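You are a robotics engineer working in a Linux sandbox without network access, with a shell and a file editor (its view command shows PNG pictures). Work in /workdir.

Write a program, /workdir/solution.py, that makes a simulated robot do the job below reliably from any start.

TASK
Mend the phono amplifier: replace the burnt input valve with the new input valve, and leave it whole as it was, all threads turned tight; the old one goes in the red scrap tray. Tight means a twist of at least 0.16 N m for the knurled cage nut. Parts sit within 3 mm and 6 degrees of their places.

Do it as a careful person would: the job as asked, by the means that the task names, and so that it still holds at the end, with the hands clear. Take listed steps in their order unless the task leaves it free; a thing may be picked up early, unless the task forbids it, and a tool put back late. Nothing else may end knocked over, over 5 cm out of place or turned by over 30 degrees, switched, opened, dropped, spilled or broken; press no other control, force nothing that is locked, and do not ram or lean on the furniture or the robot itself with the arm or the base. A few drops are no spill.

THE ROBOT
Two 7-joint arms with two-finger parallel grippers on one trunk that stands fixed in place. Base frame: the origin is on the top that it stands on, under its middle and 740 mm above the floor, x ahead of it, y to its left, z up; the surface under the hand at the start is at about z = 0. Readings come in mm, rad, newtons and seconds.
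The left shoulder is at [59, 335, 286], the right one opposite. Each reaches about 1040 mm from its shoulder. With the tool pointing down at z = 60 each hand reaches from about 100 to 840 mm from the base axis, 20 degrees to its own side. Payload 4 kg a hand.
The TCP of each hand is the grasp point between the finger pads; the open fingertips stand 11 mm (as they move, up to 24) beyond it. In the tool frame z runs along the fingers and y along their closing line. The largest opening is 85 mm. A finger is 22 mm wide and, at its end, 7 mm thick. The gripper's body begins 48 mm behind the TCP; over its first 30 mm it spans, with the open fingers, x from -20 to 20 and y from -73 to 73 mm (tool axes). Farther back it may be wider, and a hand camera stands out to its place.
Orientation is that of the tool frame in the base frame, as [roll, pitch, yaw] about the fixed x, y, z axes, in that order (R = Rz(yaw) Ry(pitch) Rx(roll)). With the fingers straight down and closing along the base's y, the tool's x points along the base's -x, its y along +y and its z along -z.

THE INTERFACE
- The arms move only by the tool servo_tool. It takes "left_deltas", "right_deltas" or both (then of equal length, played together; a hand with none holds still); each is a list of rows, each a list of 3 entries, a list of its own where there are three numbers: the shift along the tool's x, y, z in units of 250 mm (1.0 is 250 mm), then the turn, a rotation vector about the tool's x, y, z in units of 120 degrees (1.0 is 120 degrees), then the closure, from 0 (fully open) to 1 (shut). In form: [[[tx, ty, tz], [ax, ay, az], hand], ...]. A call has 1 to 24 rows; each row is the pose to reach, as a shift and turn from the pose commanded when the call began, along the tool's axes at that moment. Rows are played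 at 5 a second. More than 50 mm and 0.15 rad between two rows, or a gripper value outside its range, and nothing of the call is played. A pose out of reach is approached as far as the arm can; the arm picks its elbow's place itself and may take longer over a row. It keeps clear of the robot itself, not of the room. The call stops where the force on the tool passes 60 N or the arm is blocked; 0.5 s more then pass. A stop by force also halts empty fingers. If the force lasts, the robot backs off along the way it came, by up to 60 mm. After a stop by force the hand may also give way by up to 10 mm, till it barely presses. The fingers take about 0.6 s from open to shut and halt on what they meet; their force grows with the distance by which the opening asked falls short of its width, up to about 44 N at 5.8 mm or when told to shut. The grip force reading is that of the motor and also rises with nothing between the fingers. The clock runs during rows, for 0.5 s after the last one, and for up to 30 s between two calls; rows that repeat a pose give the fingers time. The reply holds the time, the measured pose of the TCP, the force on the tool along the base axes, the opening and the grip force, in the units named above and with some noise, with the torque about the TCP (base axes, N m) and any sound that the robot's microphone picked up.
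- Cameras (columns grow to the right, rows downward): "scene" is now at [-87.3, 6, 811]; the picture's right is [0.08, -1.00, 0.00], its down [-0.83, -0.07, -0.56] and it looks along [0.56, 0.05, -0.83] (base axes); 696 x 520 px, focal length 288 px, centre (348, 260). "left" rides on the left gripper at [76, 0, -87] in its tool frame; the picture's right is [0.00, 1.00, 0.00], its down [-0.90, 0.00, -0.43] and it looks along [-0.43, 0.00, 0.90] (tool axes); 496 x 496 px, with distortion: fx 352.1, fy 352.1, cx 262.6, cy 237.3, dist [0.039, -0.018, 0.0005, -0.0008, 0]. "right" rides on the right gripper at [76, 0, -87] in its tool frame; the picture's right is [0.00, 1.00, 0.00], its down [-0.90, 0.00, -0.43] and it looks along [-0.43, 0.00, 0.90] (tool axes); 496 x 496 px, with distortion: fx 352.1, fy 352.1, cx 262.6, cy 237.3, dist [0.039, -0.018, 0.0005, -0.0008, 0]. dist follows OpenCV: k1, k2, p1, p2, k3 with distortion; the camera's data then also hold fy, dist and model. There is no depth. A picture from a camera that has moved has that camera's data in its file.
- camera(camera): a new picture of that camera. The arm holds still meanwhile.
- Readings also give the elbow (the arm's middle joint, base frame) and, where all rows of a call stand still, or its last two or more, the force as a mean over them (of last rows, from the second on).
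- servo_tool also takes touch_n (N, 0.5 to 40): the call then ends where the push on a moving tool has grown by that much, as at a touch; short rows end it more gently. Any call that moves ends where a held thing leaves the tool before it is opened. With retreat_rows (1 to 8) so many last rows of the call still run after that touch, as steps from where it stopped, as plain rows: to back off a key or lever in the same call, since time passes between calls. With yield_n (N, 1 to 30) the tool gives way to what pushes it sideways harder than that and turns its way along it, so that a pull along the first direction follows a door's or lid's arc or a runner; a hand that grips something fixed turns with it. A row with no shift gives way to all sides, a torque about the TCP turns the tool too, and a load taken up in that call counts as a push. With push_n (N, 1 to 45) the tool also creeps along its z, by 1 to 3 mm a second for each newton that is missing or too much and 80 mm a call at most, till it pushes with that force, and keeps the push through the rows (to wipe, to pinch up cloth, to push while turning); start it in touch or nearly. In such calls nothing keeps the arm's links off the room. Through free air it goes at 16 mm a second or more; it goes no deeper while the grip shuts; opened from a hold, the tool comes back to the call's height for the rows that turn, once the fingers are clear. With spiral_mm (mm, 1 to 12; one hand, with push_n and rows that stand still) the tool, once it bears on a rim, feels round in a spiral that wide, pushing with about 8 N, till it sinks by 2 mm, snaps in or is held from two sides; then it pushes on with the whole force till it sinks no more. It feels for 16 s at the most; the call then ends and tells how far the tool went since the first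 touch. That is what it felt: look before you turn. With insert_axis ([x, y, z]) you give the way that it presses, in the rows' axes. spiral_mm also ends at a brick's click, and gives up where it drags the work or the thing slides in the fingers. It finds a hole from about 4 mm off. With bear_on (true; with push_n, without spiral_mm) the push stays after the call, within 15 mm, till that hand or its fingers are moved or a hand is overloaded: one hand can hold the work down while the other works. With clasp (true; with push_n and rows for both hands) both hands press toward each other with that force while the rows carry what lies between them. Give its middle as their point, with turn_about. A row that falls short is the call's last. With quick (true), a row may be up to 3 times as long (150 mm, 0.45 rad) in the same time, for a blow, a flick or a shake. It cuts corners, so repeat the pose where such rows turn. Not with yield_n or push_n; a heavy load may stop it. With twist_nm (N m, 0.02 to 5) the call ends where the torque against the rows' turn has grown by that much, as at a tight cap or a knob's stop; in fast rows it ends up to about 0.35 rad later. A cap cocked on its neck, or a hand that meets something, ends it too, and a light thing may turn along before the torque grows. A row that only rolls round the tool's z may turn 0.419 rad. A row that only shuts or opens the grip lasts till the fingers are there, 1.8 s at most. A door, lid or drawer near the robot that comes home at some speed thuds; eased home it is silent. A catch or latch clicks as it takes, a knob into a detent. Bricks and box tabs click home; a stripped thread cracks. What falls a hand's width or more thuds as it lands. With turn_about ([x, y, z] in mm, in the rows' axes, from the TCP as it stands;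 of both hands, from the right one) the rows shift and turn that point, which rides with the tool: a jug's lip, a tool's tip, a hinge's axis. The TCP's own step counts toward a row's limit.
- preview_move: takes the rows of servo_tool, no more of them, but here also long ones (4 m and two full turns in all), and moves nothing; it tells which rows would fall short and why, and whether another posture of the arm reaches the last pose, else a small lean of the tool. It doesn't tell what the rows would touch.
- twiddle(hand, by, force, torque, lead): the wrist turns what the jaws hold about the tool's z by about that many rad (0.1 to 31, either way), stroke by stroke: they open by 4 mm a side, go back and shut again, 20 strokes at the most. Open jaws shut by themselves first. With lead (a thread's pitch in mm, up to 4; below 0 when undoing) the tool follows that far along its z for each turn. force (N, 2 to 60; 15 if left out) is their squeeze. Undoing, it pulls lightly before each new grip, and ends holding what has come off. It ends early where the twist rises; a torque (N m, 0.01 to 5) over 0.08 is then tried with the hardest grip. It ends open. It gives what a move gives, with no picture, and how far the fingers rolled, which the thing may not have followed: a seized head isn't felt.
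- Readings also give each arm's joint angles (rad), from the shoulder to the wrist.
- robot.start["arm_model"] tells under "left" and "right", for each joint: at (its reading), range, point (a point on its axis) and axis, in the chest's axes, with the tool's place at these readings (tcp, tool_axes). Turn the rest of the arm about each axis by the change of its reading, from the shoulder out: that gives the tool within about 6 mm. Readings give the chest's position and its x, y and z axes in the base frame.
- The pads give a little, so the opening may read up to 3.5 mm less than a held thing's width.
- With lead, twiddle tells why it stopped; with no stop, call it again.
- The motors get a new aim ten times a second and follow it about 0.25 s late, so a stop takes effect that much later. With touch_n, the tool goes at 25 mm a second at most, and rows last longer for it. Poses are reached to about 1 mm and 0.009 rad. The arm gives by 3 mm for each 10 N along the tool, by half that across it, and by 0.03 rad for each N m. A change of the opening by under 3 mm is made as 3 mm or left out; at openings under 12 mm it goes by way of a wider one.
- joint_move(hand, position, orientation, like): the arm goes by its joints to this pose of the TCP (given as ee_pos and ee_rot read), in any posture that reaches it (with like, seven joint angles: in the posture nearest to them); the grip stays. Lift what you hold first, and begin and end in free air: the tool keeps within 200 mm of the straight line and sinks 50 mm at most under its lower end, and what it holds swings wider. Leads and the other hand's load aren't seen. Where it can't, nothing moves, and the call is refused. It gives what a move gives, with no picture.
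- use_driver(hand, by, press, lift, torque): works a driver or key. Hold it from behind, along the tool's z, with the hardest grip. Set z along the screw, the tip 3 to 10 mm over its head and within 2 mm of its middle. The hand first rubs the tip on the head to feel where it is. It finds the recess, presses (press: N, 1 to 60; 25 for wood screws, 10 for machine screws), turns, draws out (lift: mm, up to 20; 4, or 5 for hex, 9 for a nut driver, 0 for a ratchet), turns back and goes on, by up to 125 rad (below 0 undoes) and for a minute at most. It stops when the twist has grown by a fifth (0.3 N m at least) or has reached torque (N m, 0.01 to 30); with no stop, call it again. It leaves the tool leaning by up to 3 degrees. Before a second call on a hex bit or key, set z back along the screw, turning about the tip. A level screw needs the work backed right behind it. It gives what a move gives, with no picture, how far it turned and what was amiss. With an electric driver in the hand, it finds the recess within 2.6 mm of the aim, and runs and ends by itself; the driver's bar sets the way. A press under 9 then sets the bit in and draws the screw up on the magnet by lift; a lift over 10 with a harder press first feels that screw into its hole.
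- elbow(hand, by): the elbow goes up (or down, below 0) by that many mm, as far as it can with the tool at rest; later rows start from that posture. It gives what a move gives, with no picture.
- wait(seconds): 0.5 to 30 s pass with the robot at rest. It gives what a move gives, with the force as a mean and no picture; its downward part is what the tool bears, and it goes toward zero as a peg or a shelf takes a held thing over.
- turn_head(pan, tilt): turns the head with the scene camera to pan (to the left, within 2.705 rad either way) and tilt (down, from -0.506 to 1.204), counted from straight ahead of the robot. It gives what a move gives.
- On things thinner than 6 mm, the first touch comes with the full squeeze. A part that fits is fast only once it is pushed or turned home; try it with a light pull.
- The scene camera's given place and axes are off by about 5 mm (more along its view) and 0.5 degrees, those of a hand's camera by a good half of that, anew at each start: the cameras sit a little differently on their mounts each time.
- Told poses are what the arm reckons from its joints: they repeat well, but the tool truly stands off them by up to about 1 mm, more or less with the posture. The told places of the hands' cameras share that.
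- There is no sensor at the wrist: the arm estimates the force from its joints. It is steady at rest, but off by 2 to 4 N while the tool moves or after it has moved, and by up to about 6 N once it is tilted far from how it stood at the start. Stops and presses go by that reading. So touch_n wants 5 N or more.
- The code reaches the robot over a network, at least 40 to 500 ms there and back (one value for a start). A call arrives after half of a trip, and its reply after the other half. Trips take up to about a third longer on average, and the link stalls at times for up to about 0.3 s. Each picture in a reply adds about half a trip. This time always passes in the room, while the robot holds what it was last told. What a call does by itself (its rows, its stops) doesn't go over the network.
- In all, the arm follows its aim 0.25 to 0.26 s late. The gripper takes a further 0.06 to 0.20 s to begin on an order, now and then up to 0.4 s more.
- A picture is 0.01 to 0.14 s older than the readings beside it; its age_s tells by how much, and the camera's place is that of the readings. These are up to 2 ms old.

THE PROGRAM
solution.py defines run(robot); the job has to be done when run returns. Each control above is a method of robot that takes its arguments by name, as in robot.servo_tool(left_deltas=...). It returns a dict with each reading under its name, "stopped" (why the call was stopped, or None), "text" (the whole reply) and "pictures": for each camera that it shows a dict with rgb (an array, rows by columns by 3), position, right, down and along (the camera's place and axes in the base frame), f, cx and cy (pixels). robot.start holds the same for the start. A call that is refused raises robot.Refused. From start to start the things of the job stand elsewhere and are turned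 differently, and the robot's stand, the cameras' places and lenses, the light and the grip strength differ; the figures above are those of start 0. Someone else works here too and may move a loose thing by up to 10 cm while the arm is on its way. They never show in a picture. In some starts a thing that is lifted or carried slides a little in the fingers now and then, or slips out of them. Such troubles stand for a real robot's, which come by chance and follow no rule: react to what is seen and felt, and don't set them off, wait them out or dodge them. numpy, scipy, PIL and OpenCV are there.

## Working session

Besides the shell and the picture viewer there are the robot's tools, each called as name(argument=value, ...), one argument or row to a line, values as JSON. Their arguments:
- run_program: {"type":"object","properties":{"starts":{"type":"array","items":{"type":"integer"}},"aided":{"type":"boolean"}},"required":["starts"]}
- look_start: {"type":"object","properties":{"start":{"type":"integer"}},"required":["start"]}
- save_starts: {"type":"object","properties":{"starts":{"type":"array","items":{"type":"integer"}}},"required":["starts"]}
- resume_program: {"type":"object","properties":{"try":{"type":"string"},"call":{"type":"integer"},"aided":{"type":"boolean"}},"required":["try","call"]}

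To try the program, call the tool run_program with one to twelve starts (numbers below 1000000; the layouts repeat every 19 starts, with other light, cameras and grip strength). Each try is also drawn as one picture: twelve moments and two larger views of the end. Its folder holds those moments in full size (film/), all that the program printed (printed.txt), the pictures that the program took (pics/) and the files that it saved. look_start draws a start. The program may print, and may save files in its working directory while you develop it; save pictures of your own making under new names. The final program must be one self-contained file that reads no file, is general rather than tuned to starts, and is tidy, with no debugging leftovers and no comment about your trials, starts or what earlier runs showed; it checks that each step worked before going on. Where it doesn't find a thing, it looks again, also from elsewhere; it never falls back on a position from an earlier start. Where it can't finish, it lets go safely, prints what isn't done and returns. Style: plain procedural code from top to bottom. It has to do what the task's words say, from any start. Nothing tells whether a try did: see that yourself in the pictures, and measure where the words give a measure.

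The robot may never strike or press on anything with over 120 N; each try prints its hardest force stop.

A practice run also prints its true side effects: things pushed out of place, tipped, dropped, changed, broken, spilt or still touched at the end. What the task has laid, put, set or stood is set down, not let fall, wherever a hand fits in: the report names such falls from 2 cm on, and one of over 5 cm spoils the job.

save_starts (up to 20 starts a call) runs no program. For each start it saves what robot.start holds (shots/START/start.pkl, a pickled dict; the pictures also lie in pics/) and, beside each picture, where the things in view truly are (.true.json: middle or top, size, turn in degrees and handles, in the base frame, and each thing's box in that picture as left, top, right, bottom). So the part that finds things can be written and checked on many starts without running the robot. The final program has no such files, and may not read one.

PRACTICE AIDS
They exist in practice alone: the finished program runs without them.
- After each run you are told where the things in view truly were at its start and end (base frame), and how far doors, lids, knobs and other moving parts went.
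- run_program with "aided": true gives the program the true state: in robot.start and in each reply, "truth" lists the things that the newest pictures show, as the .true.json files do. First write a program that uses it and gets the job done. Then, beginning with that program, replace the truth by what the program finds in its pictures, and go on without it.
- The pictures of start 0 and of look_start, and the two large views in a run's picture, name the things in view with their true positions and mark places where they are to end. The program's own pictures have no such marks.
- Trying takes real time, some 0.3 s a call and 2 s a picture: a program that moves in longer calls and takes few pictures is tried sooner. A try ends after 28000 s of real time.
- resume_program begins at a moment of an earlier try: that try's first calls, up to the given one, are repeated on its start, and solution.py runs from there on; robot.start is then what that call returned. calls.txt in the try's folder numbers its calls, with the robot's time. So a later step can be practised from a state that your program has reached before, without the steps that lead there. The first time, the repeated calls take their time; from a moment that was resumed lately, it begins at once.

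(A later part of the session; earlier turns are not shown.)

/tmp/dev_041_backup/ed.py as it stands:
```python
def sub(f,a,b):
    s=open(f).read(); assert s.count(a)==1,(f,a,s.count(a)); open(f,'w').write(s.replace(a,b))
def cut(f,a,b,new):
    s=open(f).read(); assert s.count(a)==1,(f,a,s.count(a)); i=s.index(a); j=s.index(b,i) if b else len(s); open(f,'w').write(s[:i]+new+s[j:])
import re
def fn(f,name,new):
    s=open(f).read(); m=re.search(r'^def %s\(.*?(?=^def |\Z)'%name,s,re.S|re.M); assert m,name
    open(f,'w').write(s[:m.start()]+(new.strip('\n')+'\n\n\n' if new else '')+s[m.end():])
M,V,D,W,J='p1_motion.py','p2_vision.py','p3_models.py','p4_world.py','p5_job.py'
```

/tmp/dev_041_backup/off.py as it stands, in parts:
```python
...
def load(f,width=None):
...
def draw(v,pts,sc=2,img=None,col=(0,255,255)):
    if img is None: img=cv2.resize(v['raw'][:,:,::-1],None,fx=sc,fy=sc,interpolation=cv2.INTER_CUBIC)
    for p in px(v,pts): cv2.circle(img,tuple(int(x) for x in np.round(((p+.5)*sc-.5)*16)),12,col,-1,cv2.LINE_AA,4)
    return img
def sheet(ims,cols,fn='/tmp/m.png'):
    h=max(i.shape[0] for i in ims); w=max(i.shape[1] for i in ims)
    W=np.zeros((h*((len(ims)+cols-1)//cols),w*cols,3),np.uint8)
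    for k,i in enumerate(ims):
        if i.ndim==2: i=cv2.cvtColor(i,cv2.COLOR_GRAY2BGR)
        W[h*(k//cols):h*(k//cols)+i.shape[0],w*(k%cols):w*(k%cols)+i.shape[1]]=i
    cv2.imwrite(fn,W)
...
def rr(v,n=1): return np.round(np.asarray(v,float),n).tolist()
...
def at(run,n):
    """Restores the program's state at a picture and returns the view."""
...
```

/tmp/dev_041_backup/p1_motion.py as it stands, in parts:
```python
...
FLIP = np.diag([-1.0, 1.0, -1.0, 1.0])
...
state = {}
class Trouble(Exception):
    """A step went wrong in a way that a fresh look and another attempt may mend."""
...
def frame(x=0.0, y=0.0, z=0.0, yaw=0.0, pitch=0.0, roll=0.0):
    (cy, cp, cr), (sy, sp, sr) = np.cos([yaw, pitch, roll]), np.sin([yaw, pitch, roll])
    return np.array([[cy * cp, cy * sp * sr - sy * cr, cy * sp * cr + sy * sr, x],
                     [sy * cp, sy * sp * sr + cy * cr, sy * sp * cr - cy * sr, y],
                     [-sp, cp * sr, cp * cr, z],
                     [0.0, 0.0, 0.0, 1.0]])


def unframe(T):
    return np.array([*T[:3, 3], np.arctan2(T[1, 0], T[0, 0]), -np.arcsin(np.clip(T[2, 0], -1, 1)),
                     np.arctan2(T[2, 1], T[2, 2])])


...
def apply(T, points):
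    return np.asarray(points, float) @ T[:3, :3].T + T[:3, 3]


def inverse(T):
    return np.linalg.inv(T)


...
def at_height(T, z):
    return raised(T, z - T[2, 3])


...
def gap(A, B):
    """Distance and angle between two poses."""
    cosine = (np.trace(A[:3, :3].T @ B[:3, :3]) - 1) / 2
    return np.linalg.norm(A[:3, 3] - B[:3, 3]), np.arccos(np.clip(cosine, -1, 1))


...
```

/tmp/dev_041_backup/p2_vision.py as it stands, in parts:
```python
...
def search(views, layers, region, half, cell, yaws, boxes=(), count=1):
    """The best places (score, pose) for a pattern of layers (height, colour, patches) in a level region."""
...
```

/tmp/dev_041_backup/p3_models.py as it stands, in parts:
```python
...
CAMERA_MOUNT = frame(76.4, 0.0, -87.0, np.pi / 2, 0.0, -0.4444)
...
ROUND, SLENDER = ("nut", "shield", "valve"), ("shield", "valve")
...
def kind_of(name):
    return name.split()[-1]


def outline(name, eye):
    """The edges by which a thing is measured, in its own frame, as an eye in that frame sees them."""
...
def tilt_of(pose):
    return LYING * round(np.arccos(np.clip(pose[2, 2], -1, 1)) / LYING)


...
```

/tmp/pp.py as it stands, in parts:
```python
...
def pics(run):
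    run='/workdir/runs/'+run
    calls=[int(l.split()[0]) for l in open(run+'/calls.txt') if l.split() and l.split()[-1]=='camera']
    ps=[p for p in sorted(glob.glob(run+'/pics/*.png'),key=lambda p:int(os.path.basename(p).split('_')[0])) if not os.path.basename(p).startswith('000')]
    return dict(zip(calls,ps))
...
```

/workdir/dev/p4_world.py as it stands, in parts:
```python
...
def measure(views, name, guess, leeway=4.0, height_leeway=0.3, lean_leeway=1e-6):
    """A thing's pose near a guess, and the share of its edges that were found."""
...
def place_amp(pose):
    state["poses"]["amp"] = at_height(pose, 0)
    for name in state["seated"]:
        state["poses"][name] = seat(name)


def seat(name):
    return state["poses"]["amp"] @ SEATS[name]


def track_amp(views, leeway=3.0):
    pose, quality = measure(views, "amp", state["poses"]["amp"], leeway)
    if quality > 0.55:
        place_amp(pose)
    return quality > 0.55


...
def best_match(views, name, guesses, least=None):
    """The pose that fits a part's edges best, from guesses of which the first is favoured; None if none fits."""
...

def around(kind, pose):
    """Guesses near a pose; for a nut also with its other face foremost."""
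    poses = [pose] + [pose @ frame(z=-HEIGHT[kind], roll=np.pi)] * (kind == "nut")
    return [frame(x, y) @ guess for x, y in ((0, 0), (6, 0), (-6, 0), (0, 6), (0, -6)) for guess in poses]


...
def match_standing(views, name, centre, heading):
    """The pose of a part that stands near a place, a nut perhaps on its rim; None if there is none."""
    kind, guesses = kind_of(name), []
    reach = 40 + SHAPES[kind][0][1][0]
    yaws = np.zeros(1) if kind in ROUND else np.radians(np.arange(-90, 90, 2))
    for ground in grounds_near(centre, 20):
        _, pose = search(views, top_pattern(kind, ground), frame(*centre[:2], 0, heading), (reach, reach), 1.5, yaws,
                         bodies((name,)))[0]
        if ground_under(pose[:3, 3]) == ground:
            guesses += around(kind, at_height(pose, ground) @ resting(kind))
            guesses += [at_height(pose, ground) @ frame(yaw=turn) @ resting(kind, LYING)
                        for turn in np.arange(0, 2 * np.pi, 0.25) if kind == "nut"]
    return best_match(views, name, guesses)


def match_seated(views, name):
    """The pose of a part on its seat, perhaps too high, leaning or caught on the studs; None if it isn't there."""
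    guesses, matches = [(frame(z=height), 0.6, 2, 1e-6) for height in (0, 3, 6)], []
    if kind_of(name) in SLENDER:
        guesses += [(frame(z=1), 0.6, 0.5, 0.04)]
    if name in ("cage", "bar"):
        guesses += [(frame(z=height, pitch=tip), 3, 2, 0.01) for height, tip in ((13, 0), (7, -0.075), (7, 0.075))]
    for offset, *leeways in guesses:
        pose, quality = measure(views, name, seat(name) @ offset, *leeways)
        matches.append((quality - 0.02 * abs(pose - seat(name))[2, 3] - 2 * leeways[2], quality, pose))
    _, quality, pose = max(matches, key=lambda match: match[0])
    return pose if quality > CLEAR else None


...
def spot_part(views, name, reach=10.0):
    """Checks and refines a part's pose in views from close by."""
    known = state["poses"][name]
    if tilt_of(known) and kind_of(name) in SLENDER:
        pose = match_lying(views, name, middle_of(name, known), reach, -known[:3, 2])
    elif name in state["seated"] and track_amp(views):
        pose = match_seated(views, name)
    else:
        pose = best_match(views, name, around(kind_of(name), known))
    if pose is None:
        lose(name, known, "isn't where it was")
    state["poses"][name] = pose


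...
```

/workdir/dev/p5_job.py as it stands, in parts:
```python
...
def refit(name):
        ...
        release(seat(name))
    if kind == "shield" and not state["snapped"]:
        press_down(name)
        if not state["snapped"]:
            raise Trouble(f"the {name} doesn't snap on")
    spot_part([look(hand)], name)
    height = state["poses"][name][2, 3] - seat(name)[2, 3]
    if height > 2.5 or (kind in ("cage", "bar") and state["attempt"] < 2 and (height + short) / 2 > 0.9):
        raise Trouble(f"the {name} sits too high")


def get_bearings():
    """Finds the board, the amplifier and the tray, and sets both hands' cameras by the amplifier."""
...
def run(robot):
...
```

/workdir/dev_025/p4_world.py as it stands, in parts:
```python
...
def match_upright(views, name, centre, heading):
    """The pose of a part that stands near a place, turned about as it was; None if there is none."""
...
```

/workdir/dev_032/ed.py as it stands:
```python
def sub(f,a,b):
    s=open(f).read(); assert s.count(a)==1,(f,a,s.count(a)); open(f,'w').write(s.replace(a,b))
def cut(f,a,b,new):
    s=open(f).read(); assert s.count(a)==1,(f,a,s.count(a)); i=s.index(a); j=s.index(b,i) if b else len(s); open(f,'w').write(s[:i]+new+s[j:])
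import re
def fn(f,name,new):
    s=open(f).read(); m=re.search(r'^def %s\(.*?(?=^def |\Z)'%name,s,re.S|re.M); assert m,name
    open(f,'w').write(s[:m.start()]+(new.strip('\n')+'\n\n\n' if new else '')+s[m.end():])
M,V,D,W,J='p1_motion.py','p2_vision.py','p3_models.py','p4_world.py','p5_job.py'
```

View /tmp/m.png

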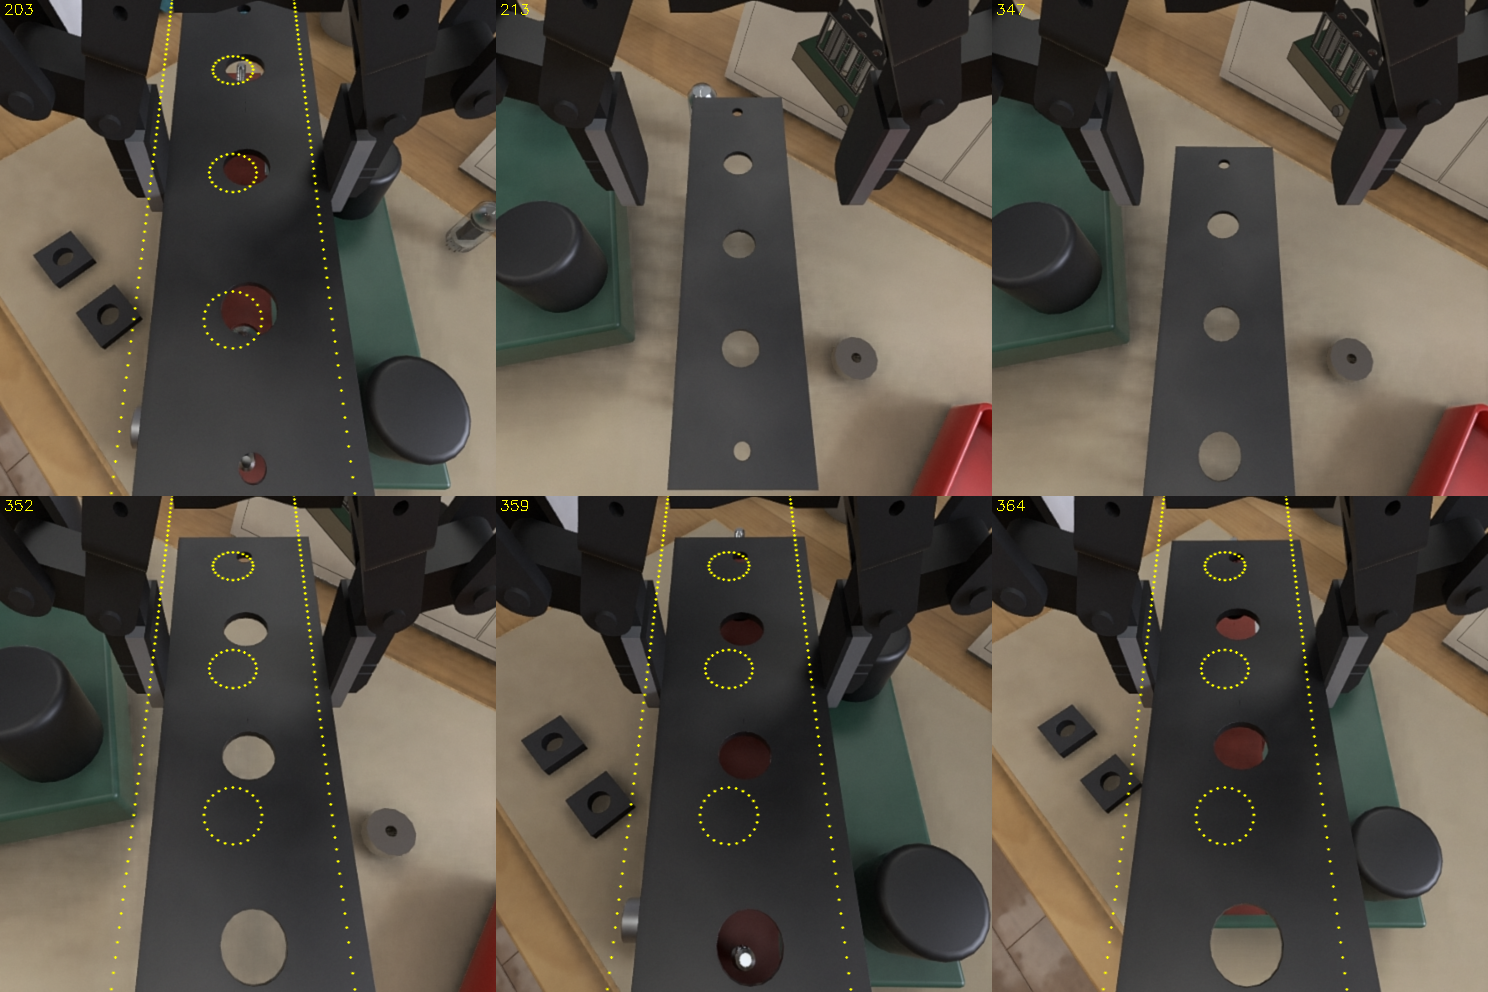

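```bash
cd /workdir/dev; cat > /tmp/e.py <<'EOF'
from ed import *
sub(W,'''def around(kind, pose):''','''def match_upright(views, name, guesses):
    """The best match; a long part is also tried slid lengthwise, as its sides fit wherever it lies along them."""
    pose = best_match(views, name, guesses)
    if pose is None or kind_of(name) in ROUND:
        return pose
    return best_match(views, name, [pose @ frame(x) for x in sorted(range(-105, 106, 7), key=abs)])


def around(kind, pose):''')
sub(W,'''    return best_match(views, name, guesses)


def match_seated''','''    return match_upright(views, name, guesses)


def match_seated''')
sub(W,'''        pose = best_match(views, name, around(kind_of(name), known))''','''        pose = match_upright(views, name, around(kind_of(name), known))''')
sub(W,'''for height, tip in ((13, 0), (7, -0.075), (7, 0.075))]
''','''for height, tip in ((13, 0), (7, -0.075), (7, 0.075))]
        guesses += [(frame(stud_in_vent), 4, 2, 0.01) for stud_in_vent in (-38, 38)]
''')
sub(J,'''        raise Trouble(f"the {name} sits too high")
''','''        raise Trouble(f"the {name} sits too high")
    if gap(state["poses"][name], seat(name))[0] > 10:
        raise Trouble(f"the {name} sits off its place")
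''')
EOF
PYTHONPATH=. python /tmp/e.py; awk 'length>120' p?_*.py; sed -n '/^def is_apart/,/^$/p' p4_world.py
cat > /tmp/t5.py <<'EOF'
import sys; sys.path[:0]=['/workdir/dev','/tmp']
from off import *; import pp, time
P=pp.pics('043_start83')
at('042_start83',252); state['held']=None
known=state['poses']['cage']; print(rr(unframe(known),2))
for n in (213,347,349):
    v=load(P[n],70); T=v['told']@inverse(CAMERA_MOUNT)
    if n==213: known=at_height(T,80)@inverse(FLIP); known=frame(*unframe(known)[:4]); known=best_match([v],'cage',around('cage',known)); state['poses']['cage']=known
    for k in ('bar','shield','new valve'): state['poses'].pop(k,None)
    t=time.time(); a=best_match([v],'cage',around('cage',known)); b=match_upright([v],'cage',around('cage',known))
    print(n,[None if p is None else (rr(unframe(inverse(known)@p)[:4],2),round(measure([v],'cage',p,1.5)[1],2)) for p in (a,b)],'%.1fs'%(time.time()-t))
at('042_start83',203); state['held']=None; state['seated']={'bar','shield','cage'}; place_amp(state['poses']['amp'])
for n in (452,459,464,468,472,477):
    v=load(P[n],70); tr=track_amp([v],4); p=match_seated([v],'cage')
    print(n,v['camera'],tr,None if p is None else (rr(unframe(inverse(seat('cage'))@p),2),round(measure([v],'cage',p,1.5)[1],2)))
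EOF
python /tmp/t5.py; ls -d ../runs/0[23]*_start*/st*.pkl | cut -d/ -f3 | uniq | tr '\n' ' '
```

```text
def is_apart(name, pose):
    """Whether a part's middle, at this pose, lies outside all other known things."""
    return clearance(middle_of(name, pose)[None], bodies((name,))) > 1

[440.61, 28.87, 80.22, -0.02, -0.0, -0.0]
213 [([-0.0, 0.0, 0.0, 0.0], 0.89), ([-0.0, 0.0, 0.0, 0.0], 0.89)] 0.7s
347 [([-3.84, 5.56, -0.01, -0.01], 0.53), ([-38.3, 6.0, -0.04, -0.01], 0.91)] 0.7s
349 [([-3.93, 5.59, 0.07, -0.01], 0.61), ([-38.58, 6.02, 0.1, -0.01], 0.88)] 0.7s
452 left True ([43.23, 0.88, 9.9, 0.0, -0.02, 0.0], 0.59)
459 left True ([35.69, 2.85, 0.52, 0.01, 0.0, -0.0], 0.91)
464 left True ([35.58, 3.04, 0.24, 0.01, 0.0, 0.0], 0.82)
468 left True ([37.15, 3.41, 2.06, 0.01, 0.0, -0.0], 0.72)
472 left False None
477 left True ([35.78, 2.84, 0.54, 0.01, 0.0, 0.0], 0.82)
020_start27 021_start27 022_start38 022_start39 022_start43 022_start44 022_start45 022_start46 022_start47 022_start48 022_start49 022_start52 022_start53 022_start54 023_start48 024_start48 025_start38 025_start39 025_start40 025_start41 025_start42 025_start44 025_start46 025_start50 025_start51 025_start52 025_start55 025_start56 026_start38 026_start41 026_start42 026_start47 026_start48 026_start55 027_start38 027_start41 027_start42 027_start44 027_start47 027_start48 027_start49 027_start55 028_start57 028_start58 028_start59 028_start60 028_start61 028_start62 028_start63 028_start64 028_start65 028_start66 028_start67 028_start68 029_start33 029_start34 029_start35 029_start38 029_start39 029_start40 029_start42 029_start43 029_start50 029_start51 029_start55 029_start65 030_start33 030_start35 030_start38 030_start40 030_start42 030_start43 030_start46 030_start47 030_start48 030_start49 030_start51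 030_start55 031_start40 031_start43 031_start46 031_start48 031_start51 031_start52 031_start53 031_start55 032_start69 032_start70 032_start71 032_start72 032_start73 032_start74 032_start75 032_start76 032_start77 032_start78 032_start79 032_start80 
```

```bash
cd /workdir/dev; cat > /tmp/t6.py <<'EOF'
import sys; sys.path[:0]=['/workdir/dev','/tmp']
from off import *; import re, collections
def cases(run):
    L=open(f'/workdir/runs/{run}/log.txt').read().split('\n'); out=[]; n=None; ing=False
    for i,l in enumerate(L):
        m=re.search(r'#(\d+) camera',l)
        if m: n=int(m.group(1))
        m=re.search(r'> spot_part \(view\) ([a-z ]+)$',l.strip())
        if m and re.search('camera',L[i-1]): out.append((n,m.group(1).strip()))
    return out
def work(run):
    rng=np.random.default_rng(int(run.split('start')[1])); R=[]
    for n,name in cases(run):
        v=at(run,n); kind=kind_of(name)
        if name in state['seated'] or name not in state['poses'] or tilt_of(state['poses'][name]) or (kind in ROUND and rng.uniform()<.6): continue
        known=state['poses'][name]; a=best_match([v],name,around(kind,known)); b=match_upright([v],name,around(kind,known))
        if a is None: continue
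        R.append((kind,'same' if b is not None and gap(a,b)[0]<1 else 'DIFF',run,n,0,None if b is None else rr(unframe(inverse(a)@b)[:3])))
        for k in range(4 if kind not in ROUND else 2):
            d=rng.uniform(15,100); ang=rng.uniform(0,7) if kind in ROUND else rng.choice([0,np.pi])+rng.normal(0,8/d)
            fake=b@frame(d*np.cos(ang),d*np.sin(ang),0,rng.normal(0,.03))
            c=match_upright([v],name,around(kind,fake))
            R.append((kind,'none' if c is None else 'right' if gap(c,b)[0]<4 else 'WRONG',run,n,round(d),None if c is None else (rr(unframe(inverse(b)@c)[:3]),round(measure([v],name,c,1.5)[1],2))))
    return R
if __name__=='__main__':
    from multiprocessing import Pool
    with Pool(2) as p: R=sum(p.map(work,sys.argv[1:],1),[])
    print(sorted(collections.Counter(r[:2] for r in R).items()))
    for r in R:
        if r[1] in('DIFF','WRONG'): print(r)
EOF
export OMP_NUM_THREADS=1 OPENBLAS_NUM_THREADS=1; time timeout 400 python /tmp/t6.py 032_start{69..80}
```

```text
[(('bar', 'none'), 107), (('bar', 'right'), 37), (('bar', 'same'), 36), (('cage', 'WRONG'), 1), (('cage', 'none'), 33), (('cage', 'right'), 110), (('cage', 'same'), 36), (('nut', 'none'), 66), (('nut', 'same'), 33), (('shield', 'none'), 36), (('shield', 'same'), 18), (('valve', 'WRONG'), 1), (('valve', 'none'), 26), (('valve', 'right'), 1), (('valve', 'same'), 14)]
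('valve', 'WRONG', '032_start79', 124, 21, ([5.2, -0.1, 0.5], 0.53))
('cage', 'WRONG', '032_start79', 355, 46, ([-50.0, -0.0, -0.0], 0.87))
real	1m23.321s
user	2m42.690s
sys	0m0.569s
```

```bash
cd /workdir/dev; cat > /tmp/t7.py <<'EOF'
import sys; sys.path[:0]=['/workdir/dev','/tmp']
from off import *
v=at('032_start79',355); k=state['poses']['cage']; b=match_upright([v],'cage',around('cage',k))
print([(x,round(measure([v],'cage',measure([v],'cage',b@frame(x),4.5)[0],1.5)[1],2)) for x in (-100,-50,-25,0,25,50,100)], rr(unframe(inverse(k)@b),1))
sheet([draw(v,apply(p,outline('cage',np.zeros(3))[:,:3]),1)[::-1,::-1].copy() for p in (b,b@frame(-50))],2)
EOF
python /tmp/t7.py
```

```text
[(-100, 0.71), (-50, 0.87), (-25, 0.54), (0, 0.88), (25, 0.52), (50, 0.78), (100, 0.68)] [-0.1, 0.2, 0.0, -0.0, -0.0, 0.0]
```

View /tmp/m.png

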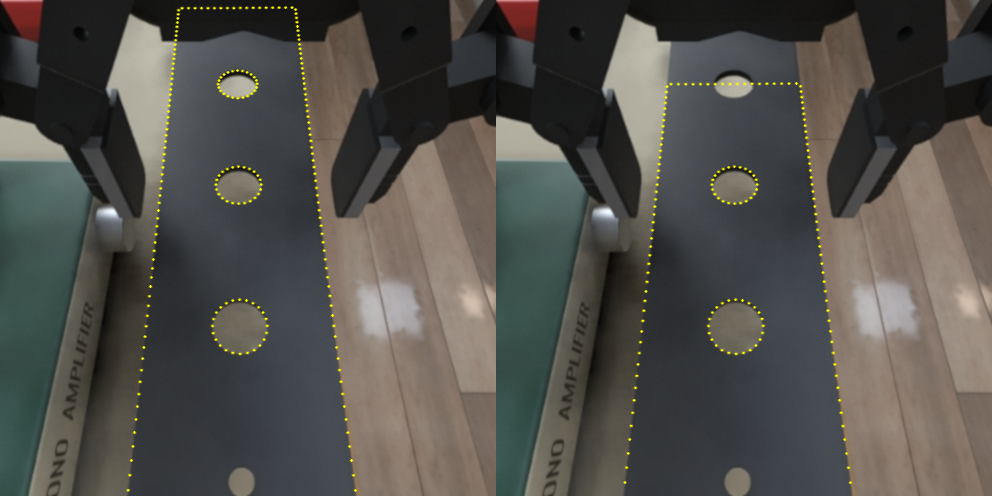

